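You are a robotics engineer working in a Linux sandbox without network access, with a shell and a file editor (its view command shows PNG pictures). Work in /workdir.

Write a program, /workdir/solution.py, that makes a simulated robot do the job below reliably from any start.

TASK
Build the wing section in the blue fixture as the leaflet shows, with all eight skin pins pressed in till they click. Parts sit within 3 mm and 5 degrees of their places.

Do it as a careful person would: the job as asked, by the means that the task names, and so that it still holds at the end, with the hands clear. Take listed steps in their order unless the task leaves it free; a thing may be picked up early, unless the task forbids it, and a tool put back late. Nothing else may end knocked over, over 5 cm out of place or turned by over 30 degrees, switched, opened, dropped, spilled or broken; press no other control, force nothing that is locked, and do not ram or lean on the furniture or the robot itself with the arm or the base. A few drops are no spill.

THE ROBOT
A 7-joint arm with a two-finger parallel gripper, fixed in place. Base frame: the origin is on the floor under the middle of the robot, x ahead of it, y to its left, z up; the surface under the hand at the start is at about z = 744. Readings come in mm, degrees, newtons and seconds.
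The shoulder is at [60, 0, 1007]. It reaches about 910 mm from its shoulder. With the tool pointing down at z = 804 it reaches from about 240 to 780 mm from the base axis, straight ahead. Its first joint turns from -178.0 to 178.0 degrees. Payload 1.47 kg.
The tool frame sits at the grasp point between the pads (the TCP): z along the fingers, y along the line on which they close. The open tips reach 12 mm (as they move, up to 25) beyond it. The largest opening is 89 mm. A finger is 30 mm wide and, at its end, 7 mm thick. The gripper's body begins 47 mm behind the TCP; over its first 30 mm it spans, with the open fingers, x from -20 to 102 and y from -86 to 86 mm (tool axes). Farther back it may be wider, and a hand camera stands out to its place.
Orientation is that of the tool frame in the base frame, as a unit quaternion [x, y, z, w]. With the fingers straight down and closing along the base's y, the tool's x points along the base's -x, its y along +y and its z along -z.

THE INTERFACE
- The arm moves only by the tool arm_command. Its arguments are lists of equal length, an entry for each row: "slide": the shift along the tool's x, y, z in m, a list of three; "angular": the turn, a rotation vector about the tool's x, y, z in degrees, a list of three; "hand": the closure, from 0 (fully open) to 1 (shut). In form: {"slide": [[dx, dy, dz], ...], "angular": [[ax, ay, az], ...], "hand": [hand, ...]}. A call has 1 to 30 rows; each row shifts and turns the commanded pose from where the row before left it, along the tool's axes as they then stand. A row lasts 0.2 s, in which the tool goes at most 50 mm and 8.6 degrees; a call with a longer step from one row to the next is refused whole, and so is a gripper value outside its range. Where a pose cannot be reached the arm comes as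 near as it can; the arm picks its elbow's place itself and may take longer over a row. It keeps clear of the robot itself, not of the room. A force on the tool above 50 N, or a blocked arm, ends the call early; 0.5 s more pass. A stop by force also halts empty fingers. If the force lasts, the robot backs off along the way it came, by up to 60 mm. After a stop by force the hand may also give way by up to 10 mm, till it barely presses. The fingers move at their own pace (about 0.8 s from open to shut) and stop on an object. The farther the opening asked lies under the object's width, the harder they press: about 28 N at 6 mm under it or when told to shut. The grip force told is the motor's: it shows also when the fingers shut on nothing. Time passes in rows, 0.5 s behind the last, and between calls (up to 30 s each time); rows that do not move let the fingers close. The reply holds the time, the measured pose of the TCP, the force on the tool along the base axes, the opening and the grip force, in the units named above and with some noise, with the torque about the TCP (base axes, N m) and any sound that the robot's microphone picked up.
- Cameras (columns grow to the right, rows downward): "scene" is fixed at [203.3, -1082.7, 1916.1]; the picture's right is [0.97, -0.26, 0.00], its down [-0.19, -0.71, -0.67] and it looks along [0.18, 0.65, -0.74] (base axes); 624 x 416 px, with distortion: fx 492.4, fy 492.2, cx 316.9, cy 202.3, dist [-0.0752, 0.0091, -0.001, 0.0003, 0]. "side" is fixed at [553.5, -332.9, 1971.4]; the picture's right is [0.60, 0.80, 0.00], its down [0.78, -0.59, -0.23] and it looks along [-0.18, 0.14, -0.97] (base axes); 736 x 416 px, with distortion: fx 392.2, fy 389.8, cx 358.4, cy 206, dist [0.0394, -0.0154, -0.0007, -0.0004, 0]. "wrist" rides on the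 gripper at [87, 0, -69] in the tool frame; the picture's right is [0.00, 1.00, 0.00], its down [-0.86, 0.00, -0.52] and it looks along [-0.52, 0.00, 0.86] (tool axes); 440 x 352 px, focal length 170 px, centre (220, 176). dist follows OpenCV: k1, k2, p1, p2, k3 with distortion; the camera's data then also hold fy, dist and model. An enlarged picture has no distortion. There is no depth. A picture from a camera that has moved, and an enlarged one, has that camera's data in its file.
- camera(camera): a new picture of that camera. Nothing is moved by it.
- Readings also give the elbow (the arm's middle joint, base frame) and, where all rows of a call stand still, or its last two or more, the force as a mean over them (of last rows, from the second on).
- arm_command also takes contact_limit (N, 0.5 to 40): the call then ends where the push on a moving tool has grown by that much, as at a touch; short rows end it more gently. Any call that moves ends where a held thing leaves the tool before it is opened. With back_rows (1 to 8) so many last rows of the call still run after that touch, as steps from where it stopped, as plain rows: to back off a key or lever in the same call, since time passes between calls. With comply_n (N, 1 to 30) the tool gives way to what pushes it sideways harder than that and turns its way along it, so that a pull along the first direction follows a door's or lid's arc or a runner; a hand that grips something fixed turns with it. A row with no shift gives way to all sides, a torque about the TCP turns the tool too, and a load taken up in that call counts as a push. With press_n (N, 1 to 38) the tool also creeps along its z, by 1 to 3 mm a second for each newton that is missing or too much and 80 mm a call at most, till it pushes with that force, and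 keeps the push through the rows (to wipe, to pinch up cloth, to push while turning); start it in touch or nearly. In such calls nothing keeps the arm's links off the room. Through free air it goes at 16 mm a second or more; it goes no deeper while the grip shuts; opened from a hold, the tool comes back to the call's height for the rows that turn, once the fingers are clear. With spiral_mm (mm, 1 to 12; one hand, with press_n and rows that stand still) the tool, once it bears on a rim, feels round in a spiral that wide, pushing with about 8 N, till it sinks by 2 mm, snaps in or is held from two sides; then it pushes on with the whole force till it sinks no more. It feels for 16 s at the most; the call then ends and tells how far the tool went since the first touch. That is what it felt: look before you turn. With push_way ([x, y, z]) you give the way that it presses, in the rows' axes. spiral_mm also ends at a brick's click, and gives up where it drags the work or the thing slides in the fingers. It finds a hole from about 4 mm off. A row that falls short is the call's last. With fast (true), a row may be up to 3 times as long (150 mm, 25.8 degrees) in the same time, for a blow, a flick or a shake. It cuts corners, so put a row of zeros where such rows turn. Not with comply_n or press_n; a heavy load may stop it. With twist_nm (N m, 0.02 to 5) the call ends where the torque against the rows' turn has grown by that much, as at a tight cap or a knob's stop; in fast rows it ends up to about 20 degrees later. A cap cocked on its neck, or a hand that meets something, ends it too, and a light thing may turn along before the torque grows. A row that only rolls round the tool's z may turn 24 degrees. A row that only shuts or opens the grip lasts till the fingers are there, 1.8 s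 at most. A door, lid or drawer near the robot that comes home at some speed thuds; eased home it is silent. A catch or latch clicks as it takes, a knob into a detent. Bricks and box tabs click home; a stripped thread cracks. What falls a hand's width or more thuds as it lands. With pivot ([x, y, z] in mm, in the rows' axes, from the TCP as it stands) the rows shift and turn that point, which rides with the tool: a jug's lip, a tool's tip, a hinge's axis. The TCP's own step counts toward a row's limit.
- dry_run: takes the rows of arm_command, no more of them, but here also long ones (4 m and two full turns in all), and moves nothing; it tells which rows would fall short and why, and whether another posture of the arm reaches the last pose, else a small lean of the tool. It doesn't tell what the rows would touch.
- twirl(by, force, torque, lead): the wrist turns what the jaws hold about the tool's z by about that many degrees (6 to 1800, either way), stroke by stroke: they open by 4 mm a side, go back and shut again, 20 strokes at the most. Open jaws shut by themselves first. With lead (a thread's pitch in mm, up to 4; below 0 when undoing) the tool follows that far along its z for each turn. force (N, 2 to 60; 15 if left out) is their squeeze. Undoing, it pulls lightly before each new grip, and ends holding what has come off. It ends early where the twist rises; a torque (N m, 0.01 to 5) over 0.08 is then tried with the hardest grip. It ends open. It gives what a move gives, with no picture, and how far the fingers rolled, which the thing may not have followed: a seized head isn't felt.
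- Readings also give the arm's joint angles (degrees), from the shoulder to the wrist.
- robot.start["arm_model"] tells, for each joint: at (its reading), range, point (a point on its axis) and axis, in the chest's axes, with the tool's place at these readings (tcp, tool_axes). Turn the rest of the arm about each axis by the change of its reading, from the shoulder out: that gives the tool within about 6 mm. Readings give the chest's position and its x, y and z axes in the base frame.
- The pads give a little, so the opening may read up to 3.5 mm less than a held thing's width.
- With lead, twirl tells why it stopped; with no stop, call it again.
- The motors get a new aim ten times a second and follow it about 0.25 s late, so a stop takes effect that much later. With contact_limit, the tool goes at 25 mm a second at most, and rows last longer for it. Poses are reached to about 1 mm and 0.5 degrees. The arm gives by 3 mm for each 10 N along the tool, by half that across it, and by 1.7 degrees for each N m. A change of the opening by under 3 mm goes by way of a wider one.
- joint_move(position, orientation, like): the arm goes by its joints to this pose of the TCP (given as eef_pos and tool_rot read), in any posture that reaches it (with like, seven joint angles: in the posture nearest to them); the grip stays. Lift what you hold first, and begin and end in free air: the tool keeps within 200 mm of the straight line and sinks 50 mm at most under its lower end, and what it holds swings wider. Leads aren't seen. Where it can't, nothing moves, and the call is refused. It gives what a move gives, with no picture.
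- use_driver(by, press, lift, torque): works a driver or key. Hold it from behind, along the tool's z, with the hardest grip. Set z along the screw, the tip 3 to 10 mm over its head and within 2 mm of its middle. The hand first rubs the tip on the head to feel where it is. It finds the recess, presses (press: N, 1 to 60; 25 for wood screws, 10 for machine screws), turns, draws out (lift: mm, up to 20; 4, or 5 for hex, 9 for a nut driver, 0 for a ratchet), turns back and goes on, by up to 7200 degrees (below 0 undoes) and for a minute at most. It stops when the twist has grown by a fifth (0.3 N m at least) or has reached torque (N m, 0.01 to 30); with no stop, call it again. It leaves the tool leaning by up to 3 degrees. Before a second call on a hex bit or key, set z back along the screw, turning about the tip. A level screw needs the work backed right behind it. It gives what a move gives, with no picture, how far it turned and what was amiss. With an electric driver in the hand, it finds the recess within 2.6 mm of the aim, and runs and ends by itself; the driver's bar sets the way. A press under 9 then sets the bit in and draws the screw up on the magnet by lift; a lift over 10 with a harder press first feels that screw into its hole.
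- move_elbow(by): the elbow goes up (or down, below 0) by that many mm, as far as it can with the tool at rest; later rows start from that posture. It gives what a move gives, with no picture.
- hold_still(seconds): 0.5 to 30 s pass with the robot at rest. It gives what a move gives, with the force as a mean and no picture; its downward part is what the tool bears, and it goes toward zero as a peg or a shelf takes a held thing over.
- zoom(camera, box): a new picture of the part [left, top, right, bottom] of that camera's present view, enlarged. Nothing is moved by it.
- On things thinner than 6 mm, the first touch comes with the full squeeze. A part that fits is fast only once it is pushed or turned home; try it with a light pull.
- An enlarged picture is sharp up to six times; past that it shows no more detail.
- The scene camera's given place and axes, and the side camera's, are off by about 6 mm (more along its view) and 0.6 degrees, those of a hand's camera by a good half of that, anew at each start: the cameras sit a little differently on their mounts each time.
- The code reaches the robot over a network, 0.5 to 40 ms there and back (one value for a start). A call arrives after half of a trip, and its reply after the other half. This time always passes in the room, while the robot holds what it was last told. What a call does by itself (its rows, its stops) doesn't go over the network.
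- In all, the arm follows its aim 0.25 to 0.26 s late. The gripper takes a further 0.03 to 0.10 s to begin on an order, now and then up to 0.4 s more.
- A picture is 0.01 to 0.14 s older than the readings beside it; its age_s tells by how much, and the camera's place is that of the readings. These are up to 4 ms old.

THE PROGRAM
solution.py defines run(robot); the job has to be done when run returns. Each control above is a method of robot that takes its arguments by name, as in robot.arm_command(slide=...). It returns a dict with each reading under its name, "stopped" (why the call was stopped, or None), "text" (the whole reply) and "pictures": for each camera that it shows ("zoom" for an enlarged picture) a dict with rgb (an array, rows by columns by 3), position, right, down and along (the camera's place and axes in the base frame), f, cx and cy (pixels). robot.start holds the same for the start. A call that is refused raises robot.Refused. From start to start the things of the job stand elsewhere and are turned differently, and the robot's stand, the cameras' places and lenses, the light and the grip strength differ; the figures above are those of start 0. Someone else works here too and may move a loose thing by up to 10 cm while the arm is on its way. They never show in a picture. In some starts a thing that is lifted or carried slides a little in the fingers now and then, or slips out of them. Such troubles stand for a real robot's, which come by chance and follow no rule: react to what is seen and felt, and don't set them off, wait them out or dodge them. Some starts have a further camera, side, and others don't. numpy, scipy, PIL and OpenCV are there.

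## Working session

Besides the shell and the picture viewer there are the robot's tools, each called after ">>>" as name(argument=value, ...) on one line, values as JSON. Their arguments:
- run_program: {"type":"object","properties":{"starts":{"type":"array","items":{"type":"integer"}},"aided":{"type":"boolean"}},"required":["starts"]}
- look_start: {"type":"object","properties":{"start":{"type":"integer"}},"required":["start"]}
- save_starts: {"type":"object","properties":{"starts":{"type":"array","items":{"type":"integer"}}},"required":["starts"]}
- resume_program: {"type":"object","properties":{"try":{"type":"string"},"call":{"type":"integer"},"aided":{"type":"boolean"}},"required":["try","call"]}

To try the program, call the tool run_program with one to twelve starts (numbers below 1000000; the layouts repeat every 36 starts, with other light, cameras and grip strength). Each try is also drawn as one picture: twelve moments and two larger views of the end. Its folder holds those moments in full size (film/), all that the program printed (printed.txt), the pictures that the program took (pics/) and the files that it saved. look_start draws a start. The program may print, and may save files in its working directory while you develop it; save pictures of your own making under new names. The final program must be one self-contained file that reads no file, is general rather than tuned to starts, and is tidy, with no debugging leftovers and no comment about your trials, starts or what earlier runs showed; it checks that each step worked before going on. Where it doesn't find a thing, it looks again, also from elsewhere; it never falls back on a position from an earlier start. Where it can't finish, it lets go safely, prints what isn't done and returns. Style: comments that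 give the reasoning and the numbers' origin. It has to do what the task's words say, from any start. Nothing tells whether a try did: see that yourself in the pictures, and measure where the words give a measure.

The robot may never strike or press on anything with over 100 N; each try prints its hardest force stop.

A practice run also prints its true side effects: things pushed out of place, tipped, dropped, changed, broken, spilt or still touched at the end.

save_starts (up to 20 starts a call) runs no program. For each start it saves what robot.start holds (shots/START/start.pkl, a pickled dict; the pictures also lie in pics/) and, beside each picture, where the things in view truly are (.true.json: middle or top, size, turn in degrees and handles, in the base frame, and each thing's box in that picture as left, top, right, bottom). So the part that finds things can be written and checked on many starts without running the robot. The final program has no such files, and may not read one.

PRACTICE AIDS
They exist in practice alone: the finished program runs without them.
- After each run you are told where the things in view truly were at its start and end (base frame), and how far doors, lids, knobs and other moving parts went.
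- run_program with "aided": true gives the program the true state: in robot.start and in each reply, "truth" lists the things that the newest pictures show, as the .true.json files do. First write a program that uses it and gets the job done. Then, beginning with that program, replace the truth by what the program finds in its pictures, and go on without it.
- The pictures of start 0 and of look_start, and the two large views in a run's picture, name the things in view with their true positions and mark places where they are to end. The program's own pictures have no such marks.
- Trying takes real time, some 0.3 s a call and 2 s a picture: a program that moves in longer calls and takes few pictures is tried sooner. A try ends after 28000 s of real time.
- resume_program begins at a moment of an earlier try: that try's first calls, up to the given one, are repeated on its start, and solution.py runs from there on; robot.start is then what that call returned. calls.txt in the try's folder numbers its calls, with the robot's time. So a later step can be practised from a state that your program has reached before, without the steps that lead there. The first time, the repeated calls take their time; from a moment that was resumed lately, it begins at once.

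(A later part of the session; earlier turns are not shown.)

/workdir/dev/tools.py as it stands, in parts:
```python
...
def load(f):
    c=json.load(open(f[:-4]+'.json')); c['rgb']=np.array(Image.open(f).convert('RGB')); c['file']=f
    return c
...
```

```bash
cd /workdir && sed -n 1,340p src/60_job*
```

```text
# ---------------------------------------------------------------- the job

LOOK_HEIGHT = 110  # from this far over its grip the camera sees a whole part
CARRY = 85  # a carried part's underside goes this high over the fixture's plate: 20 over the dowels
TOUCH = 8  # N; ends a descent, well under the 16 N at which a part slides in the fingers
HOME = 4.5  # the guides stop a misplaced part 7 mm or more above its seat; its height in the hand is good to 3
MOST_TRIES, MOST_SETBACKS = 70, 12  # the 18 parts take 18 tries if all goes well
MOST_GRASPS = 10  # a part that has been taken so often is moved about no more
STEEPEST = 63  # degrees from the vertical; a flatter hand scrapes the bench, and a flatter part is pushed away, not stood up
# Where to try next when a part lands on its guides; their chamfers catch about 2 mm.
FEEL = [(0, 0), (0, 0), (1.5, 0), (-1.5, 0), (0, 1.5), (0, -1.5)]


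def way_up(T):
    """The steepest way for a hand at T that keeps a part between its open fingers."""
    return unit((0, 0, 1) - T[2, 1] * T[:3, 1])


class Grasp:
    """A plan for one part: the grip, the opening, the way up from there, and the pose to bring it to."""

    def __init__(self, part, grip, opening, up, run_up, cost):
        self.part, self.grip, self.opening, self.up, self.run_up, self.cost = part, grip, opening, up, run_up, cost
        self.goal = self.purpose = None  # "seat", "stand" (a slot to take it from afresh) or "aside" (on the bench)
        self.outcome = None  # how a part that is put aside will come to rest

    def above(self, distance):
        """The tool's pose on its way to the grip. It comes straight down but for the run-up, which saves reach."""
        slanted = min(distance, self.run_up)
        return pose(slanted * self.up) @ shift(z=distance - slanted) @ self.part.T @ self.grip.start


class Job:
    def __init__(self, robot):
        self.robot = robot
        self.arm = Arm(robot)
        self.scene = Scene(robot, self.arm)
        self.width = 0  # of the held part between the pads
        self.setbacks = 0
        self.blocked = []  # poses that the hand could not get down to

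    def is_blocked(self, T):
        return any(norm(offset(T, other)) < 4 for other in self.blocked)

    # ---- getting about

    def travel(self, goal):
        """Go by the joints to a pose in free air, by way of a point further in or higher up if something is in the way."""
        arm, scene = self.arm, self.scene
        q_goal = arm.posture(goal)
        if q_goal is None:
            raise Setback("a pose is out of reach")
        route = [(goal, q_goal)]
        if scene.bench is not None:
            relief, points = scene.relief(scene.bench, 700), hand_points(np.eye(4), arm.gap)[::3]
            if scene.held:
                points = np.vstack([points, apply(scene.grip, scene.held.kind.shape.points[::2])])

            def room(legs):
                stops = [arm.joints] + [q for _, q in legs]
                return min(relief.room(apply(arm.forward(a + s * (b - a))[0], points), 12)
                           for a, b in zip(stops, stops[1:]) for s in np.linspace(0, 1, 14)[1:-1])

            middle, best = arm.forward((arm.joints + q_goal) / 2)[0], room(route)
            for inward, up in ((0, 50), (80, 20), (80, 90), (160, 40), (160, 140), (100, 220), (220, 240)):
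                if best > 8:
                    break
                via = pose(-inward * arm.outward(middle[:3, 3]) + (0, 0, up)) @ middle
                if arm.reaches(via):
                    detour = [(via, arm.posture(via)), (goal, q_goal)]
                    if room(detour) > best:
                        route, best = detour, room(detour)
            if len(route) > 1 or best < 8: devlog('route', len(route), best)  #DEV
        devdrop(self, 'travel', route)  #DEV
        for T, q in route:
            arm.swing(T, q)
            if arm.stopped:
                raise Setback("stopped on the way: " + arm.stopped)

    def look(self, target, distance, yaw, pitch):
        """Take the camera to a viewpoint, or to the nearest one that the arm reaches with room to spare (if any)."""
        arm, scene = self.arm, self.scene
        T = scene.viewpoint(target, distance, yaw, pitch)
        relief = scene.stand is not None and scene.relief(scene.bench, 700)
        for inward, up in sorted(((i, u) for i in range(-180, 400, 30) for u in (0, 50, 100, 160)), key=norm):
            at = pose(-inward * arm.outward(T[:3, 3]) + (0, 0, up)) @ T
            if arm.reaches(at) and (not relief or relief.room(hand_points(at, arm.gap), 20) > 25):
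                return self.travel(at)

    # ---- finding things

    def find_fixture(self):
        """The start's pictures give places to look at; failing those, the camera sweeps the space in front of the robot."""
        scene, arm = self.scene, self.arm
        views = [View(picture) for picture in self.robot.start["pictures"].values()]
        places = [T[:3, 3] for T in scene.fixture_guesses(views, (400, 0), 650, 2)]
        places = [p for p in places if 250 < norm(p[:2]) < 850]
        places += [apply(turn("z", a), (480, 0, BENCH_Z)) for a in (0, 45, -45, 90, -90)]
        arm.fingers(0)  # shut fingers hide least
        for place in places:
            self.look(place, 420, heading(arm.outward(place)), 12)
            view = scene.picture()
            scene.fixture = scene.confirm_fixture(view, place)
            if scene.fixture is not None:
                return view
        raise GiveUp("the blue fixture is nowhere to be seen")

    def survey(self):
        """Look the bench over from above the stand's top, then the fixture from close by, and list the parts."""
        scene = self.scene
        views = [self.find_fixture()]
        F, yaw = scene.fixture, heading(scene.fixture[:, 0])
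        for y in (420, 200, -200, -420):
            self.look(apply(F, (110, y, -12)), 440, yaw, 16)
            views += [scene.picture(), scene.picture(apply(F, [(-180, y, 0), (220, y, 0)]))]
        scene.calibrate(views)
        scene.find_bench(views)
        scene.find_stand(views)
        for turned, pitch in ((0, 15), (90, -13), (-90, -13), (0, -13)):
            self.look(apply(scene.fixture, (10, 0, 0)), 290, yaw + turned, pitch)
            views.append(scene.picture(apply(scene.fixture, FIXTURE.corners)))
        if scene.calibrate(views) < 0.7:
            raise GiveUp("the fixture doesn't match its pictures well enough to work on")
        scene.find_holders(views)
        scene.find_loose(views)
        for x, y in ((0, -400), (0, 420), (280, -400), (280, 420), (-60, -200), (-60, 200)):
            if scene.missing():
                self.look(apply(F, (x, y, -12)), 400, yaw, 5 + x / 12)
                views += [scene.picture(), scene.picture(apply(F, [(x - 180, y, 0), (x + 180, y, 0)]))]
                scene.find_bench(views)
                scene.find_holders(views)
                scene.find_loose(views)
        if scene.missing():
            raise GiveUp("not found: " + ", ".join(scene.missing()))

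    def views_of(self, target, distance, radius):
        """Pictures of a spot from four sides, each some 30 degrees off the vertical where the arm allows."""
        yaw, views = heading(self.arm.outward(target)), []
        around = target + radius * np.array([(1, 0, 0), (-1, 0, 0), (0, 1, 0), (0, -1, 0)])
        for turned, pitch in ((70, -12), (0, -10), (0, 30), (-70, -12)):
            self.look(target, distance, yaw + turned, pitch)
            views.append(self.scene.picture(around))
        return views

    def overview(self):
        """Pictures that together show each place on the bench at least twice."""
        bench, views = self.scene.bench, []
        for x, y in ((-40, -450), (200, -450), (200, -150), (-40, -150), (-40, 150), (200, 150), (200, 450), (-40, 450)):
            self.look(apply(bench, (x, y, 0)), 400, heading(bench[:, 0]), 5 + x / 12)
            views.append(self.scene.picture())
        return views

    def hunt(self, part):
        """Search for a lost part: where it was last known, then all over the bench; and measure it from close by."""
        scene, kind = self.scene, part.kind
        self.arm.fingers(0)
        radius = 50 if kind is PIN else 150
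        for everywhere in (False, True):
            if everywhere:
                score, T = scene.locate(part, self.overview(), scene.extent, 4, [part.T, part.rest])
            else:
                x, y = np.clip(apply(inv(scene.bench), part.middle())[:2], scene.extent[::2], scene.extent[1::2])
                views = self.views_of(apply(scene.bench, (x, y, 20)), 330, radius + 100)
                score, T = scene.locate(part, views, square(x, y, 240), 3, [part.T, part.rest])
            for leeway in (25, np.inf):  # close-ups that were aimed beside it are taken again
                if score < 0.3:
                    break
                aim = apply(T, kind.middle)
                views = self.views_of(aim, 170 + radius / 2, max(radius, 90))
                score, T = scene.locate(part, views, square(*apply(inv(scene.bench), aim)[:2], radius), 2 if kind is PIN else 3, [T])
                devlog('hunt', kind.name, apply(inv(scene.fixture), T[:3, 3]), T[:3, 2], score); devtruth(self, part, T)  #DEV
                if score > kind.proof and norm(apply(T, kind.middle) - aim) < leeway:
                    part.T, part.lost = T, False
                    if slant(T[:3, 2]) < 0.1 and kind not in (RIB, PIN):
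                        part.rest = T
                    return scene.check_neighbours(part, views)
        print(f"A {kind.name} has gone astray and can't be found")
        scene.parts.remove(part)

    # ---- taking a part

    def awkwardness(self, T):
        """A cost for a hand that is tilted, or turned away from the pose with its camera outward."""
        turned = heading(T[..., 0]) - heading(self.arm.outward(T[..., :3, 3]))
        return slant(-T[..., 2]) / 8 + abs((turned + 180) % 360 - 180) / 200

    def grasps(self, parts, grips):
        """All ways to take one of these parts for which the hand has room and reach, the best first."""
        arm, scene, options, ready = self.arm, self.scene, [], []

        @lru_cache(maxsize=None)
        def relief(part, *up):
            return scene.relief(frame_along(part.middle(), np.array(up)), 300)

        for part in parts:
            if part.askew() or not scene.covered(apply(part.T, part.kind.ridge), scene.strays()):
                poses = part.T @ np.reshape([(grip.start, grip.T) for grip in grips], (-1, 2, 4, 4))
                costs, leans = self.awkwardness(poses[:, 0]), slant(-poses[..., 2]).max(1)
                options += [(cost + grip.cost + 3 * part.tried.count(grip.cost), part, grip)
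                            for cost, grip, lean in zip(costs, grips, leans) if lean < STEEPEST]
        for cost, part, grip in sorted(options, key=lambda option: option[0]):
            while ready and ready[0].cost <= cost:
                yield ready.pop(0)
            T = part.T @ grip.start
            if not arm.stretches_to(T) or self.is_blocked(T):
                continue
            up = unit(np.round(25 * way_up(T)) / 25)  # rounded, so that like grips share a relief
            # (opening to spare, room beside the fingers, cost): a finger's place is good to 1.5 mm.
            for spare, margin, penalty in ((14, 5, 0), (10, 3, 0.5), (7, 2, 1.5), (5, 1, 3.5)):
                opening = min(grip.span + spare, FULL_GAP) if grip.width else 0
                if relief(part, *up).room(hand_points(T, opening), margin) > 0.5:
                    for run_up in (60, 40, 20):
                        grasp = Grasp(part, grip, opening, up, run_up, cost + penalty)
                        if (all(arm.reaches(grasp.above(distance)) for distance in (LOOK_HEIGHT, run_up, 0))
                                and relief(part, 0, 0, 1).room(hand_points(grasp.above(run_up), opening), margin) > 0.5):
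                            ready = sorted(ready + [grasp], key=lambda grasp: grasp.cost)
                            break
                    break
        yield from ready

    def targets(self, part, seat):
        """Where a part may be set in upright, as (pose, relief round it, cost, purpose).

        Its seat, unless a stray part lies there; and for a rib that has fallen or is in the way, the rack's free slots.
        """
        scene, kind = self.scene, part.kind
        places = [] if seat is None else [(seat, 0, "seat", scene.strays())]
        if kind is RIB and (part.askew() or seat is None):
            places += [(scene.rack @ slot @ way, 3, "stand", scene.parts) for slot in SLOTS for way in (np.eye(4), shift(20) @ turn("z", 180))]
        return [(T, scene.relief(level(T), 260, [part]), cost, purpose) for T, cost, purpose, others in places
                if not scene.covered(apply(T, kind.ridge - (0, 0, kind.top)), [p for p in others if p is not part])]

    def plan(self, targets):
        """The best way to take a part so that the hand also has room at one of that part's targets."""
        arm, best, best_cost = self.arm, None, np.inf
        parts = [part for part in targets if targets[part]]
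        for grasp in self.grasps(parts, parts[0].kind.grips) if parts else []:
            if grasp.cost >= best_cost:
                break
            kind = grasp.part.kind
            for (target, relief, extra, purpose), same in product(targets[grasp.part], kind.turns):
                there = target @ same @ grasp.grip.T
                short = self.shortfall(relief, there, grasp.grip.width)
                cost = grasp.cost + extra + (short > 0) + self.awkwardness(there) / 2
                if (short <= kind.early and cost < best_cost and not self.is_blocked(there)
                        and arm.reaches(there) and arm.reaches(shift(z=70) @ there)):
                    best, best_cost, grasp.goal, grasp.purpose = grasp, cost, target @ same, purpose
        return best

    def places_for(self, grasp):
        """Where a part might be moved to, near places first: the poses that it passes on the bench, and how it comes to rest."""
        scene, part, kind = self.scene, grasp.part, grasp.part.kind
        if grasp.grip.drag:
            # Out of a gap between two things there is only a narrow fan of ways, along the part's length.
            fan = np.array([0, 3, -3, 8, -8])
            ways = grasp.grip.way + fan if not grasp.grip.width else heading(part.T[:, 0]) + np.r_[fan, 180 + fan, 30:180:30, 210:360:30]
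            for distance, way in product((30, 60, 100, 150, 220, 300), ways):
                path = [pose(s * turn("z", way)[:3, 0]) @ part.T for s in range(5, distance + 1, 5)]
                yield path, path[-1]
            return
        flat = scene.laid_flat(kind, turn("x", 90) if grasp.grip.topple else part.T)
        held = flat = turn("z", -heading(flat[:, kind.axis])) @ shift(*-apply(flat, kind.middle)[:2], -scene.bench[2, 3]) @ flat
        if grasp.grip.topple:  # let go on its top edge and 35 degrees off the vertical, it falls on its side
            edge = shift(y=apply(flat, (0, 0, kind.top))[1])
            held = edge @ turn("x", 55) @ inv(edge) @ flat
        elif kind is RIB and abs(flat[2, 1]) > 0.9:  # on its side: across the rack's teeth, a finger gets under its edge
            for y, yaw in product((-60, 60, -45, 45, -25, 25, 0), (0, 180)):
                T = scene.rack @ shift(10, y, TEETH_TOP) @ turn("z", yaw) @ flat
                yield [T], T
        elif kind is SPAR and abs(flat[2, 1]) > 0.9:
            # Let go with its middle 6 mm beyond the rack's edge, it tips off, top up: it stands, or leans there at 45 degrees.
            held = flat = turn("z", 90 - heading(flat[:, 2])) @ flat
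            landing = [(x, y, -TEETH_TOP) for x in range(-120, 121, 20) for y in range(-40, 0, 5)]
            for x, side in product((10, 40, -20, 52, -32), (180, 0)):
                edge = scene.rack @ shift(x) @ turn("z", side) @ shift(0, -84, TEETH_TOP)
                if not scene.covered(apply(edge, landing), [p for p in scene.parts if p is not part and p.seat is None]):
                    yield [edge @ shift(0, -6) @ flat], edge @ turn("x", 45) @ shift(0, -12.4) @ flat
        x0, x1, y0, y1 = scene.extent
        spots = np.random.default_rng(0).uniform((x0, y0, 0, 0), (x1, y1, 360, 500), (20000, 4))  # x, y, heading, luck
        distance = norm(spots[:, :2] - apply(inv(scene.bench), part.middle())[:2], axis=1)
        for x, y, yaw, _ in spots[np.argsort(distance + spots[:, 3])]:
            spot = scene.bench @ shift(x, y) @ turn("z", yaw)
            yield [spot @ held], spot @ flat

    def moves(self, part):
        """The ways to move a part on the bench that have room and reach: at most 60 for each of the best holds, near ones first."""
        arm, scene, kind = self.arm, self.scene, part.kind
        relief = scene.relief(scene.bench, 700, [part])

        def feasible(grasp):
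            body = np.vstack([kind.shape.points, hand_points(grasp.grip.T, grasp.opening)])
            for path, outcome in self.places_for(grasp):
                T = path[-1] @ grasp.grip.T
                points = apply(outcome if grasp.grip.topple else path[-1], kind.shape.points[::3])
                if (scene.on_bench(points, 25) and (grasp.grip.drag or relief.room(points, 8) > -1)
                        and all(relief.room(apply(S, body), 0) > -1 for S in path)
                        and arm.reaches(T) and arm.reaches(shift(z=100) @ T)):
                    move = copy(grasp)
                    move.goal, move.outcome, move.purpose = path[-1], outcome, "aside"
                    yield move

        grips = kind.handles + (kind.grips if part.askew() or kind is SKIN else [])
        holds = [grasp for drag in (False, True) for grasp in islice(self.grasps([part], [g for g in grips if g.drag == drag]), 4)]
        for grasp in chain(sorted(holds, key=lambda grasp: grasp.cost), self.grasps([part], pokes(part))):
            yield from islice(feasible(grasp), 60)

    def plan_aside(self, part, targets):
        """For a part that can't be taken as it lies: a way to move it to where it can be, or at least off the fixture."""
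        liftable = [grip for grip in part.kind.handles if not (grip.drag or grip.topple)]
        now, on_fixture, fallback = part.T, self.scene.on_fixture(part), None
        stuck = not any(self.grasps([part], liftable))  # then it is a step forward if it can be lifted afterwards
        for move in self.moves(part):
            part.T = move.outcome
            works = self.plan({part: targets}) or (stuck or move.grip.topple) and any(self.grasps([part], liftable))
            if on_fixture and not self.scene.on_fixture(part):
                fallback = fallback or move
            part.T = now
            if works:
                return move
        return fallback

    def options(self, kind, seat):
        """Grasps that get the job on (or None, where a plan fails), from the most direct to the last resort."""
        scene = self.scene
        loose = [p for p in scene.parts if p.kind is kind and p.seat is None]
        targets = {part: self.targets(part, seat) for part in loose}
        loose = [part for part in loose if targets[part] or part.askew()]
        movable = [p for p in scene.parts if len(p.tried) < MOST_GRASPS]
        for askew in (True, False):  # a stray part goes first: more parts round it would only box it in
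            group = [part for part in loose if part.askew() == askew]
            yield self.plan({part: targets[part] for part in group})
            yield from (self.plan_aside(part, targets[part]) for part in group if part in movable)
        for part in loose:  # what is in its way is moved first: a seated rib back to the rack, a loose part along the bench
            others = [p for p in movable if p is not part and scene.in_the_way(p, part)]
            yield self.plan({p: self.targets(p, None) for p in others if p.kind is kind is RIB and p.seat is not None})
            yield from (move for p in others if p.seat is None and p.kind in (SPAR, STRINGER, SKIN)
                        for move in self.moves(p) if not scene.in_the_way(Part(p.kind, move.outcome), part, 20))
        for part in loose:  # as far out of its corner as it will go, to take a new hold from there
            if part in movable:
                yield max(self.moves(part), key=lambda move: norm(move.outcome[:3, 3] - part.T[:3, 3]), default=None)
```

```bash
cd /workdir && sed -n 341,700p src/60_job*
```

```text
    def choose(self, kind, seat):
        grasp = next(filter(None, self.options(kind, seat)), None)
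        if grasp is None:
            raise GiveUp(f"there is no way to take the next {kind.name}")
        return grasp

    @staticmethod
    def shortfall(relief, T, width):
        """How far above the pose T the hand has to stop, to have room for letting go."""
        return max(0, 1.5 - relief.room(hand_points(T, width + 7), 2))

    def approach(self, wanted, seat):
        """Choose a grasp, hover over the part and measure it there; it may have been moved since it was last seen."""
        scene = self.scene
        for _ in range(3):
            grasp = self.choose(wanted, seat)
            part, kind = grasp.part, grasp.part.kind
            devgrasp(self, grasp)  #DEV
            self.travel(grasp.above(LOOK_HEIGHT))
            self.arm.fingers(grasp.opening)
            if part.askew():
                free, spread = BARELY, None
            else:
                free = {PIN: (3, 3, 0.3, 1, 1, 0), RIB: (10, 3, 0.3, 1.5, 0.1, 1)}.get(kind, ON_BENCH)
                spread = None if kind in (PIN, RIB) else (60, 10, 0, 0, 0, 3)
            T, score = scene.measure(part, part.T, level(part.T), [scene.portrait(kind, part.T)], free, spread)
            moved = norm(offset(part.T, T)[:3])
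            devlog('hover', kind.name, offset(part.T, T), score); devtruth(self, part, T)  #DEV
            if score < kind.proof + (-0.1 if part.askew() else 0.1):
                part.lost = True
                raise Setback(f"a {kind.name} is not where it was")
            part.rest, part.T = part.rest if part.askew() else T, T
            if moved < 3:
                return grasp
        raise Setback(f"the {kind.name}'s place is uncertain")

    def take(self, grasp):
        """Come down, grip, and see that the part is between the fingers as planned."""
        arm, scene, part, grip = self.arm, self.scene, grasp.part, grasp.grip
        try:
            part.seat, part.lost = None, True  # till it is known to be in the hand
            part.tried.append(grip.cost)
            arm.move(grasp.above(60))
            free = all(arm.move(grasp.above(distance), step=10, contact_limit=TOUCH) for distance in (grasp.run_up, 0))
            if not free and norm(offset(grasp.above(0), arm.T)[:3]) > 2.5:
                self.blocked.append(grasp.above(0))
                raise Setback(f"the fingers met something on the way down to a {part.kind.name}")
            if grip.sink and not arm.stopped:
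                arm.move(grasp.above(-grip.sink), step=1, contact_limit=3)
            if not grip.width:  # a poke: the part stays outside the fingers
                scene.held, scene.grip, self.width = part, inv(grip.T), 0
                return
            # The pads square the part up and centre it; only its shift and tilt between them stay as they were.
            slip = offset(grasp.above(0), arm.T) * (1, 0, 1, 0, 1, 0)
            if grip.span > grip.width:  # slowly, so that the part has time to turn
                arm.fingers(grip.width + 3, rows=round((grip.span - grip.width) / 4))
            arm.fingers(0)
            devlog('grasped', arm.gap, arm.force, slip)  #DEV
            if abs(arm.gap - grip.width) > PAD_GIVE:
                raise Setback(f"the fingers shut to {arm.gap} mm, not on the {part.kind.name}")
            scene.held, scene.grip, self.width = part, inv(grip.T @ nudge(slip)), grip.width
            if self.measure_hold() > (10 if grip.span == grip.width else 25):
                raise Setback(f"the {part.kind.name} does not lie between the fingers as planned")
        except Setback:
            scene.held = None
            arm.fingers(grasp.opening)
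            for distance in (grasp.run_up, LOOK_HEIGHT):
                if grasp.above(distance)[2, 3] > arm.aim[2, 3]:
                    arm.move(grasp.above(distance))
            raise
        part.T, part.lost = arm.T @ scene.grip, False

    def lift(self, grasp):
        arm = self.arm
        arm.move(pose(15 * grasp.up) @ arm.aim, step=8)
        self.check_hold()
        if grasp.part.kind is PIN:
            self.glide(grasp.goal[:3, 3])
        arm.rise(self.climb(arm.aim))
        devdrop(self, 'lift')  #DEV
        self.check_hold()

    def glide(self, toward):
        """Carry the held part low over the bench as far as there is room: a pin that falls from higher up bounces away."""
        arm, scene = self.arm, self.scene
        arm.rise(8, step=8)
        devdrop(self, 'socket')  #DEV
        relief = scene.relief(scene.bench, 700)
        points = np.vstack([hand_points(arm.aim, self.width), apply(arm.aim @ scene.grip, scene.held.kind.shape.points)])[::2]
        line, move = (toward - arm.aim[:3, 3]) * (1, 1, 0), np.zeros(3)
        for s in range(10, int(norm(line)), 10):
            step = s * unit(line)
            if relief.room(points + step, 4 if s < 100 else 35) < 3 or not arm.stretches_to(pose(step) @ arm.aim):
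                break
            move = step
        devlog('glide', move, norm(line)); devdrop(self, 'glide', move)  #DEV
        if not arm.move(pose(move) @ arm.aim, step=30):
            raise Setback("stopped on the way: " + arm.stopped)

    def move_aside(self, grasp):
        """Drag or carry the held part to its goal on the bench."""
        arm, scene, part = self.arm, self.scene, grasp.part
        if grasp.grip.drag:
            arm.move(pose(grasp.goal[:3, 3] - part.T[:3, 3] + (0, 0, 1)) @ arm.aim, step=5, contact_limit=15)
        else:
            self.lift(grasp)
            self.carry_over(grasp.goal)
            if arm.move(shift(z=12) @ grasp.goal @ inv(scene.grip), step=12, contact_limit=TOUCH):
                arm.rise(-25, step=3, contact_limit=4)
        self.let_go()
        part.T, part.lost = grasp.outcome, True

    def climb(self, T):
        """How far the tool must rise from T for the held part to clear the work. Pins stand 40 mm over the skin."""
        scene = self.scene
        lowest = min(apply(T @ scene.grip, scene.held.kind.shape.points)[:, 2].min(), hand_points(T, self.width)[:, 2].min())
        return max(15, scene.fixture[2, 3] + CARRY + 20 * (scene.held.kind is PIN) - lowest)

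    def holding(self):
        return self.arm.gap > max(self.width - PAD_GIVE, 1.5)

    def check_hold(self):
        if not self.holding():
            raise Setback(f"the {self.scene.held.kind.name} slipped out of the fingers")

    def measure_hold(self, in_the_open=False):
        """See how the part sits in the fingers, and tell by how many mm that has changed. Among other things it may be hidden."""
        scene, kind, before = self.scene, self.scene.held.kind, self.scene.grip
        self.check_hold()
        grip, score = scene.in_fingers()
        devlog('hold', offset(shift(z=18), grip @ inv(before) @ shift(z=18)), score); devtruth(self, scene.held, self.arm.T @ grip)  #DEV
        if score > kind.proof - 0.15:  # the pads cover some of its edges
            scene.grip = grip
        elif in_the_open:
            raise Setback(f"the {kind.name} can't be made out in the fingers")
        return norm(apply(scene.grip, kind.middle) - apply(before, kind.middle))

    # ---- setting it in

    def carry_over(self, target):
        home = target @ inv(self.scene.grip)
        self.travel(shift(z=self.climb(home)) @ home)
        self.measure_hold(in_the_open=True)

    def lower(self, target):
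        """Bring the held part down into its guides, feeling about where it lands on them. Tells whether it got in."""
        arm, scene, kind = self.arm, self.scene, self.scene.held.kind
        relief = scene.relief(level(target), 260)
        self.carry_over(target)
        arm.snapped = False
        for dx, dy in FEEL:
            home = target @ shift(dx, dy) @ inv(scene.grip)
            short = self.shortfall(relief, home, self.width)
            arm.move(shift(z=kind.lead + 7) @ home, step=12, contact_limit=TOUCH)  # it may slip and stand in the fingers' way
            self.check_hold()
            arm.move(shift(z=short or -4) @ home, step=4, contact_limit=TOUCH)
            self.check_hold()
            if arm.stopped == SHORT:
                break
            if kind is PIN and not short and offset(target, arm.T @ scene.grip)[2] < 7:
                for _ in range(2):  # its last 3 mm take about 10 N, and the snap itself may end a push
                    arm.move(shift(z=-8) @ home, step=2, contact_limit=14)
                    devlog('push', offset(target, arm.T @ scene.grip), arm.force, bool(arm.stopped))  #DEV
                    if arm.force[2] > 8:
                        break
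            if arm.snapped and kind is PIN:
                return True
            self.measure_hold()
            d = offset(target, arm.T @ scene.grip)
            devlog('in', (dx, dy), d, 'short', short, arm.force, bool(arm.stopped))  #DEV
            if d[2] < min(short, kind.early) + HOME and slant((arm.T @ scene.grip)[:3, 2]) < (10 if kind is PIN else 3):
                return True
            arm.move(shift(z=kind.lead + 7) @ home, step=6)
            self.measure_hold()
        return False

    def let_go(self):
        arm, scene = self.arm, self.scene
        scene.held.T = arm.T @ scene.grip
        arm.fingers(self.width + 7)
        scene.held = None
        arm.move(pose(30 * way_up(arm.aim)) @ arm.aim, step=8)
        arm.rise(max(15, scene.fixture[2, 3] + 130 - hand_points(arm.aim, arm.gap)[:, 2].min()))

    def press(self, part, point, floor, force):
        """Push a point of a part down to the height `floor` with the shut finger tips. Tells how far above that they came to rest.

        The aim goes no deeper than the arm gives under that force (0.3 mm for each N), so a late stop does no harm.
        """
        arm = self.arm
        arm.fingers(0)
        poses = [level(part.T) @ turn("z", a) @ fingers_down() for a in (0, 180)]
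        T = pose(point - part.T[:3, 3]) @ min(poses, key=self.awkwardness)
        self.travel(shift(z=45) @ T)
        arm.move(shift(z=8) @ T, step=12, contact_limit=TOUCH)
        arm.move(shift(z=floor - point[2] - 0.3 * force - 1) @ T, step=3, contact_limit=force)
        devlog('press', offset(T, arm.T), arm.force, bool(arm.stopped))  #DEV
        height = apply(arm.T, (0, 0, tip_depth(0)))[2] - floor
        arm.move(shift(z=70) @ T, step=15)
        return height

    def inspect(self, part, seat):
        """Look at a part in its seat from aside, where its height shows. Gives its offset, or None if it isn't there."""
        arm, scene, kind = self.arm, self.scene, part.kind
        arm.fingers(0)
        if kind is PIN:
            self.look(apply(seat, kind.middle), 170, heading(arm.outward(seat[:3, 3])), -15)
        else:
            poses = [seat @ turn("z", a) @ shift(0, y, 130) @ fingers_down() for a in (0, 180) for y in (-100, 100)]
            relief = scene.relief(scene.bench, 400)
            poses = [T for T in poses if arm.reaches(T) and relief.room(hand_points(T, 0), 20) > 25]
            self.travel(min(poses, key=lambda T: abs(arm.posture(T) - arm.joints).max()))
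        free = (0.7, 0.7, 4, 2, 2, 0) if kind is PIN else (2, 0.5, 5, 1, 3, 0.3)
        part.T, score = scene.measure(part, seat, seat, [scene.portrait(kind, seat)], free, (4, 1, 20, 0, 8, 0))
        d = offset(seat, part.T)
        devlog('seated', kind.name, d, score); devtruth(self, part)  #DEV
        return d if score > kind.proof and norm(d[:2]) < 3 and d[2] > -4 else None

    def push_home(self, part, seat):
        """See that a part that is in its guides is right down, and push it where it is not."""
        kind, felt = part.kind, np.inf
        for pushes in range(4):
            d = self.inspect(part, seat)
            if d is None:
                break
            part.clicked |= self.arm.snapped
            height = min(d[2], abs(felt) - 0.5)  # by sight or by touch; either is good to about 1 mm
            # A pin that hasn't clicked stands 3 mm high. A pitch of 1 degree lifts the end of a long part by 2 mm.
            if (height < 1 and (part.clicked or pushes > 1)) if kind is PIN else height + 2 * abs(d[4]) < 2.5:
                part.T = part.seat = part.rest = seat
                self.arm.snapped = False
                return
            along = 0 if kind is PIN else np.clip(-20 * d[4], -45, 45)
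            point = apply(part.T, (along, 35 * (kind is SKIN), kind.top))
            felt = self.press(part, point, seat[2, 3] + kind.top, 20 + 5 * pushes if kind is PIN else 15)
        part.lost = True
        raise Setback(f"the {kind.name} does not sit in its place")

    def tidy_up(self):
        """After a setback: put a part that is still held back where it was taken, or else note where it fell."""
        arm, part = self.arm, self.scene.held
        if part is None:
            return
        if self.holding():
            try:
                arm.rise(self.climb(arm.aim))
                (self.carry_over if part.askew() else self.lower)(part.T)
            except Setback as why:
                print(f"It can't be put back: {why}")
        if self.holding():
            arm.rise(-200, step=10, contact_limit=4)  # never let go in the air
        self.let_go()
        part.lost = True

    def fit_in(self, kind, seat):
        """Do the next thing that it takes to fill this seat."""
        scene = self.scene
        for _ in range(3):  # a search may show that a neighbour has moved too
            for part in [p for p in scene.parts if p.lost]:
                self.hunt(part)
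        loose = [(p, seat @ same) for p in scene.parts if p.kind is kind and p.seat is None for same in kind.turns]
        if not loose:
            raise GiveUp(f"there is no {kind.name} left")
        part, there = min(loose, key=lambda pair: norm(offset(pair[1], pair[0].T)))
        d = offset(there, part.T)
        if norm(d[:2]) > 3 or slant(part.T[:3, 2]) > 8 or d[2] > kind.lead - 2:  # none stands in the seat's guides yet
            grasp = self.approach(kind, seat)
            for stray in scene.strays():  # it may lean on the part that is taken now
                stray.lost |= norm(stray.middle() - grasp.part.middle()) < 2.5 * kind.shape.points.max() and stray is not grasp.part
            self.take(grasp)
            if grasp.purpose == "aside":
                return self.move_aside(grasp)
            part, there = grasp.part, grasp.goal
            self.lift(grasp)
            if not self.lower(there):
                self.blocked.append(there @ grasp.grip.T)
                if kind is SPAR and len(self.open_seats(SPAR)) == 2:  # till a spar holds them, the ribs can lean
                    self.doubt(RIB)
                raise Setback(f"the {kind.name} won't go into its place")
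            self.let_go()
            if grasp.purpose == "stand":
                part.T = part.rest = there
                return
        self.push_home(part, there)

    def doubt(self, kind):
        """Have the seated parts of this kind inspected again."""
        for part in self.scene.parts:
            if part.kind is kind:
                part.seat = None

    def open_seats(self, kind):
        filled = [part.seat[:3, 3] for part in self.scene.parts if part.kind is kind and part.seat is not None]
        seats = [self.scene.fixture @ seat for seat in kind.seats]
        return [seat for seat in seats if not any(norm(seat[:3, 3] - p) < 5 for p in filled)]

    def build(self):
        """Fill the seats in the leaflet's order. After a setback the layer is checked again before it is covered."""
        self.survey()
        shaken = set()
        for _ in range(MOST_TRIES):
            kind = next((kind for kind in STEPS if self.open_seats(kind) or kind in shaken), None)
            if kind is None:
                return
            if devstop(self, kind): return  #DEV
            if not self.open_seats(kind):
                shaken.remove(kind)
                self.doubt(kind)
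            try:
                self.fit_in(kind, self.open_seats(kind)[0])
            except Setback as why:
                print(f"Trying again: {why}")
                devlog('SETBACK', why)  #DEV
                self.setbacks += 1
                self.tidy_up()
                if self.setbacks > MOST_SETBACKS:
                    raise GiveUp("too much has gone wrong") from why
                shaken.add(kind)
        raise GiveUp("the work makes no headway")

    def leave(self):
        """Put down what is still held, and take the hand up and away from the work."""
        self.tidy_up()
        self.arm.rise(80, contact_limit=15)

    def undone(self):
        seated = [part.kind for part in self.scene.parts if part.seat is not None]
        return [f"{len(kind.seats) - seated.count(kind)} x {kind.name}" for kind in STEPS if seated.count(kind) < len(kind.seats)]


def run(robot):
    job = Job(robot)
    try:
        job.build()
    except Exception as why:  # whatever it is, the hand must not be left holding something over the work
        print(f"Stopping: {why}")
        devraise()  #DEV
    job.leave()
    print("Not in place: " + ", ".join(job.undone()) if job.undone() else "The wing section is built and all eight pins are home.")
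```

```bash
cd /workdir && cat dev/v9.py; echo ------; cat dev/v10.py; echo ------; cat dev/u7.py; echo -----; grep -n "wait" dev/x_*.py dev/devtools.py | head; grep -h "Trying again" runs/0[12]*/printed.txt | sort | uniq -c | sort -rn | head -30
```

```text
exec(open('dev/v6.py').read().rsplit("if __name__",1)[0])
R=runviews('032_start407'); job,sc,part,close=lostjob('032_start407',float(sys.argv[1]),'spar'); F=inv(sc.fixture)
print(apply(F,part.T[:3,3]),(F@part.T)[:3,:3],apply(F,sc.stand[:3,3]))
relief=sc.relief(sc.bench,700,[part]); P=apply(part.T,SPAR.shape.points); r=np.array([relief.room(q[None],0) for q in P]); print(r.min(),apply(F,P[r.argmin()]))
print([(g.grip.T[:3,3].round(),g.grip.drag) for g in job.grasps([part],SPAR.handles+SPAR.grips)])
for g in list(job.grasps([part],pokes(part))):
    T=part.T@g.grip.T; print(apply(F,T[:3,3]).round(),(F@T)[:3,2].round(1),g.grip.way)
    hp=hand_points(g.grip.T,0)
    for path,out in job.places_for(g):
        if len(path)!=60: continue
        a=[relief.room(apply(S,SPAR.shape.points),0) for S in path]; b=[relief.room(apply(S,hp),0) for S in path]
        print('    part free for',next((i*5 for i,x in enumerate(a) if x<-1),'all'),np.round(a[:8],1),'hand',next((i*5 for i,x in enumerate(b) if x<-1),'all'),job.arm.reaches(path[-1]@g.grip.T))
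show([plot(sc,s=.6),close[1].rgb.astype(np.uint8)],2)
------
exec(open('dev/v6.py').read().rsplit("if __name__",1)[0])
R=runviews('032_start407'); job,sc,part,close=lostjob('032_start407',273.1,'spar'); ims=[]
V=close[:3]+[rview(r) for r in R[1:9:2] if 1][1:4]
for v in V:
    im=cv2.resize(v.rgb.astype(np.uint8),None,fx=1.2,fy=1.2)
    for uv in v.project(apply(sc.stand,STAND.points)):
        if abs(uv).max()<2000: cv2.circle(im,tuple((uv*1.2).astype(int)),1,(255,0,0),-1)
    ims.append(im)
show(ims,3)
------
exec(open('dev/hunts.py').read().rsplit('if __name__',1)[0])
def plot(sc,extra=(),region=(-210,330,-560,560),s=1.2):
    g=from_above(sc.bench,*region,1/s); near,paint=g.render([(BENCH,sc.bench)]+sc.bodies()+list(extra)); z=g.T[2,3]-1/np.maximum(near.astype(float),1e-9)-sc.bench[2,3]
    C=np.array([(200,170,130),(40,60,200),(110,170,60),(210,170,50),(230,100,30),(200,30,30),(240,240,240),(120,120,120),(170,170,190),(20,20,20),(0,0,0)])
    im=(C[paint]*(0.7+0.3*np.clip(z/60,0,1))[...,None]).astype(np.uint8); return np.ascontiguousarray(np.rot90(im))
def lostjob(pat,tt,kind):
  for run,t,sc,part,close,far,p,z,score,tr in hunts(pat,[kind]):
    if abs(t-tt)>1: continue
    r=50 if kind=='pin' else 150; m=p+z*15; DEV['echo']=False; DEV['f']=open('/dev/null','w')
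    s,part.T=sc.locate(part,close,(m[0]-r,m[0]+r,m[1]-r,m[1]+r),3,[part.T]); part.lost=False; DEV['echo']=True
    job=Job(FakeRobot(0)); sc.arm=job.arm; job.scene=sc; part.rest=shift(z=100)@part.T
    return job,sc,part,close
if __name__=='__main__':
    ims=[]
    for pat,tt in (('013_start48',350.4),('013_start49',571.1)):
        job,sc,part,close=lostjob(pat,tt,'spar'); print(pat,sc.fixture[:3,3],[(g.grip.T[:3,3].round(),g.opening) for g in job.grasps([part],SPAR.handles)])
        ims+=[plot(sc,s=.7),close[1].rgb.astype(np.uint8)]; sim(job,SPAR)
    show(ims,2)
-----
dev/x_both.py:14:            devlog('DROP tail'); arm.fingers(self.width + 30); arm.wait(0.5); arm.rise(60)
dev/x_both.py:18:            devlog('DROP way', s); arm.fingers(self.width + rng.uniform(3, 8)); arm.wait(0.5)
dev/x_late.py:13:    arm.fingers(job.width + rng.uniform(3, 8)); arm.wait(0.5); arm.fingers(0); job.check_hold(); raise Setback('injected drop: still held')
dev/x_poke.py:17:        devlog('DROP far', part.kind.name); arm.fingers(job.width + 20); arm.wait(0.5); arm.fingers(0); job.check_hold()
dev/x_snug.py:13:        devlog('DROP snug'); arm.fingers(self.width + 8); arm.wait(0.5); arm.fingers(0); self.check_hold()
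dev/x_tail.py:13:        devlog('DROP tail'); arm.fingers(self.width + 30); arm.wait(0.5); arm.rise(60); arm.fingers(0); self.check_hold()
dev/devtools.py:50:    arm.fingers(job.width+DROP['rng'].uniform(3,8)); arm.wait(0.5); arm.fingers(0); job.check_hold(); raise Setback('injected drop: still held')
     68 Trying again: the pin slipped out of the fingers
     64 Trying again: the rib slipped out of the fingers
     52 Trying again: the spar slipped out of the fingers
     20 Trying again: no viewpoint is within reach
     19 Trying again: stopped on the way: the held thing left the tool; the commanded pose is now the measured one
     14 Trying again: the stringer slipped out of the fingers
      9 Trying again: the fingers shut to 0.0 mm, not on the spar
      8 Trying again: the fingers met something on the way down to a pin
      6 Trying again: the skin slipped out of the fingers
      5 Trying again: the pin does not sit in its place
      5 Trying again: the fingers met something on the way down to a spar
      4 Trying again: the stringer does not lie between the fingers as planned
      4 Trying again: the spar does not lie between the fingers as planned
      3 Trying again: the fingers shut to 0.2 mm, not on the spar
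      3 Trying again: the fingers shut to 0.1 mm, not on the spar
      3 Trying again: the fingers shut to 0.0 mm, not on the stringer
      3 Trying again: the fingers met something on the way down to a stringer
      3 Trying again: stopped on the way: stopped in row 8: the held thing left the tool; the commanded pose is now the measured one
      3 Trying again: stopped on the way: stopped in row 5: the held thing left the tool; the commanded pose is now the measured one
      2 Trying again: the rib won't go into its place
      2 Trying again: the pin won't go into its place
      2 Trying again: the fingers shut to 0.0 mm, not on the skin
      2 Trying again: stopped on the way: stopped in row 4: the held thing left the tool; the commanded pose is now the measured one
      2 Trying again: injected drop: still held
      2 Trying again: a spar is not where it was
      1 Trying again: the stringer does not sit in its place
      1 Trying again: the spar does not sit in its place
      1 Trying again: the rib does not lie between the fingers as planned
      1 Trying again: the fingers shut to 0.3 mm, not on the spar
      1 Trying again: the fingers shut to 0.2 mm, not on the stringer
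```

```bash
cd /workdir && cat dev/lg.sh; ls runs | sed 's/_start.*//' | uniq -c | tr '\n' ' '; ls runs/027_start300 2>/dev/null || ls runs | tail -3; cat dev/devtools.py
```

```text
#!/bin/bash
# usage: lg.sh run_start  [grep -E pattern]
sed -e 's/stopped in row \([0-9]*\): the force on the tool changed.*/STOP/' /workdir/runs/$1/log.txt | grep -E "${2:-.}" | cut -c1-${3:-170}
      1 002       1 003       1 004       1 005       1 006       1 007       1 008       6 009       4 010       6 011      12 012      12 013      12 014       8 015      12 016      12 017       4 018      12 019       8 020       1 021       1 022       1 023       1 024       8 025      12 026      12 027       2 028       8 029      10 030       8 031      10 032 calls.txt
film
film.png
log.txt
pics
printed.txt
solution.py
views.pkl
# ---- dev only
import pickle,re
np.set_printoptions(suppress=True,linewidth=220,precision=2)
DEV=dict(t=0,n=0,f=None,pics=[])
def devlog(*a):
    s=re.sub(r'[ ()\[\]]+|\.(?=[,\]])',' ',' '.join(('%.2f'%x if isinstance(x,float) else str(x)) for x in a).replace('np.float64','').replace('array','')).replace(' ,',',')
    if DEV.get('echo'): print(s); return
    if DEV['f'] is None: DEV['f']=open('log.txt','w')
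    DEV['f'].write('%.1f %s\n'%(DEV['t'],s)); DEV['f'].flush()
def devnote(arm,r):
    DEV['t']=r['time_s']; DEV['truth']=r.get('truth')
    skip=('time_s','eef_pos','tool_rot','contact_force','wrist_torque','finger_gap','gripper_force','joint angles','elbow','chest position','chest axes',"joints allow a turn about the tool's z of",'mean force','stops so far')
    ex=[l for l in r['text'].split('\n') if l.split(':')[0] not in skip and 'as much as was asked' not in l]
    if ex: devlog('   TEXT',ex)
def devpic(scene,view,shot):
    DEV['n']+=1
    if scene.fixture is not None:
        pickle.dump(dict(t=DEV['t'],shot={k:v for k,v in shot.items() if k!='rgb'},T=view.T,tool=view.tool,gap=scene.arm.gap,cast=view.cast,fixture=scene.fixture,rack=scene.rack,bar=scene.bar,stand=scene.stand,
          parts=[(p.kind.name,p.T,p.seat is not None,p is scene.held) for p in scene.parts],grip=scene.grip,mount=scene.mount,eye=scene.eye,bias=scene.bias,n=DEV['n']),open('views.pkl','ab'))
def devtruth(job,part,T=None):
    T=part.T if T is None else T
    L=[t for t in DEV.get('truth') or [] if t['name'].split()[-1].replace('panel','skin')==part.kind.name]
    if L:
        c=apply(T,{'rib':(11.3,0,25),'spar':(0,0,18),'stringer':(0,0,0),'skin':(0,0,14.5),'pin':(0,0,11.5)}[part.kind.name])
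        t=min(L,key=lambda t:norm(t['centre']-c)); devlog('      truth-est',T[:3,:3].T@(t['centre']-c),t['yaw'],t['tilt'])
def devgrasp(job,g):
    direct=g.purpose=='seat'
    F=inv(job.scene.fixture); d=offset(g.grip.T,g.grip.start)
    devlog('plan' if direct else str(g.purpose).upper(), g.part.kind.name, apply(F,g.part.T[:3,3]).round(), 'grip', g.grip.T[:3,3].round(), 'z', g.grip.T[:3,2].round(1), 'w', g.grip.width, 'roll', round(norm(d[3:])), 'slant', round(float(slant(-g.above(0)[:3,2]))), 'open', round(g.opening), 'cost', float(g.cost), *(() if direct or g.goal is None else ('drag' if g.grip.drag else 'carry', apply(F,g.goal[:3,3]).round())))
DROP=dict(p={},most={},n={},last=None,limit=3200)
def devstop(job,kind):
    if DEV['t']>DROP['limit']: print('DEV TIME LIMIT'); return True
    names=[k.name for k in STEPS]
    return DROP['last'] and names.index(kind.name)>names.index(DROP['last'])
def devdrop(job,where,route=None):
    if 'rng' not in DROP: DROP['rng']=np.random.default_rng(int(abs(np.sum(job.robot.start['pictures']['wrist']['rgb'].astype(np.int64))))+DROP.get('salt',0))
    part=job.scene.held
    if part is None or part.kind.name not in DROP['p']: return
    name=part.kind.name
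    if DROP['n'].get(name,0)>=DROP['most'].get(name,1): return
    if id(part) in DROP.setdefault('done',[]) or DROP['rng'].random()>DROP['p'][name]*(dict(lift=.3,socket=0,glide=.8,travel=.8)[where] if name=='pin' else 0.6 if where=='lift' else 1): return
    arm=job.arm; DROP['n'][name]=DROP['n'].get(name,0)+1; DROP['done'].append(id(part))
    if where=='socket': return
    if where=='glide': arm.move(pose(route*DROP['rng'].uniform(0,1))@arm.aim,step=30)
    elif route:
        s=DROP['rng'].uniform(.05,1); q=arm.joints+s*(route[0][1]-arm.joints); T=arm.forward(q)[0]; arm.swing(T,q)
    if name in DROP.get('roll',()):
        P=arm.T@job.scene.grip; arm.move(P@turn('x',DROP['rng'].choice([-35,35]))@inv(P)@arm.aim)
    devlog('DROP',part.kind.name,where,apply(inv(job.scene.fixture),(arm.T@job.scene.grip)[:3,3]).round())
    arm.fingers(job.width+DROP['rng'].uniform(3,8)); arm.wait(0.5); arm.fingers(0); job.check_hold(); raise Setback('injected drop: still held')
def devraise():
    import traceback; traceback.print_exc(file=__import__('sys').stdout)
```

```bash
cd /workdir && python3 - <<'E'
import glob,re
for f in sorted(glob.glob('runs/0*/log.txt')):
    L=open(f).read().split('\n'); dropped=False
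    for l in L:
        if 'DROP' in l or 'SETBACK' in l and 'not where' not in l: dropped=True
        m=re.match(r'[\d.]+ hover (\w+) (.*)',l)
        if m:
            try: v=[float(x) for x in m.group(2).split()]
            except: continue
            if (max(abs(v[0]),abs(v[1]))>8 or v[-1]<0.7) and not dropped: print(f.split('/')[1],l[:110])
E
grep -l "not where it was" runs/*/printed.txt
```

```text
011_start2 211.1 hover spar 12. -0.19 0.06 -0. 0. -0.06 0.97
017_start146 239.7 hover spar 12.49 -0.11 0.13 0. 0. -0.04 0.99
019_start186 208.5 hover spar -10.02 -0.42 0.17 -0. -0.02 0.02 0.99
027_start326 187.4 hover spar 12.23 0.54 -0.01 -0. -0. 0.06 1.00
runs/014_start110/printed.txt
runs/016_start161/printed.txt
```

```bash
cd /workdir && ls shots | head -30 | tr '\n' ' '; python3 - <<'E'
import json,glob,collections
c=collections.Counter()
for f in glob.glob('shots/*/pics/*scene*.true.json'):
    d=json.load(open(f))
    L=d if isinstance(d,list) else d.get('things',d)
    for t in L: c[t['name']]+=1
print(c)
E
cat runs/026_start288/printed.txt; tail -5 runs/026_start288/calls.txt | cut -c1-200
```

```text
0 1 10 11 12 13 14 15 16 17 18 19 2 3 4 5 6 7 8 9 Counter({'skin pin': 120, 'wing rib': 100, 'wing spar': 40, 'stringer': 40, 'skin panel': 20})
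The wing section is built and all eight pins are home.
412 529.1 s arm_command
413 530.1 s arm_command
414 531.6 s joint_move
415 531.6 s zoom
416 535.5 s arm_command
```

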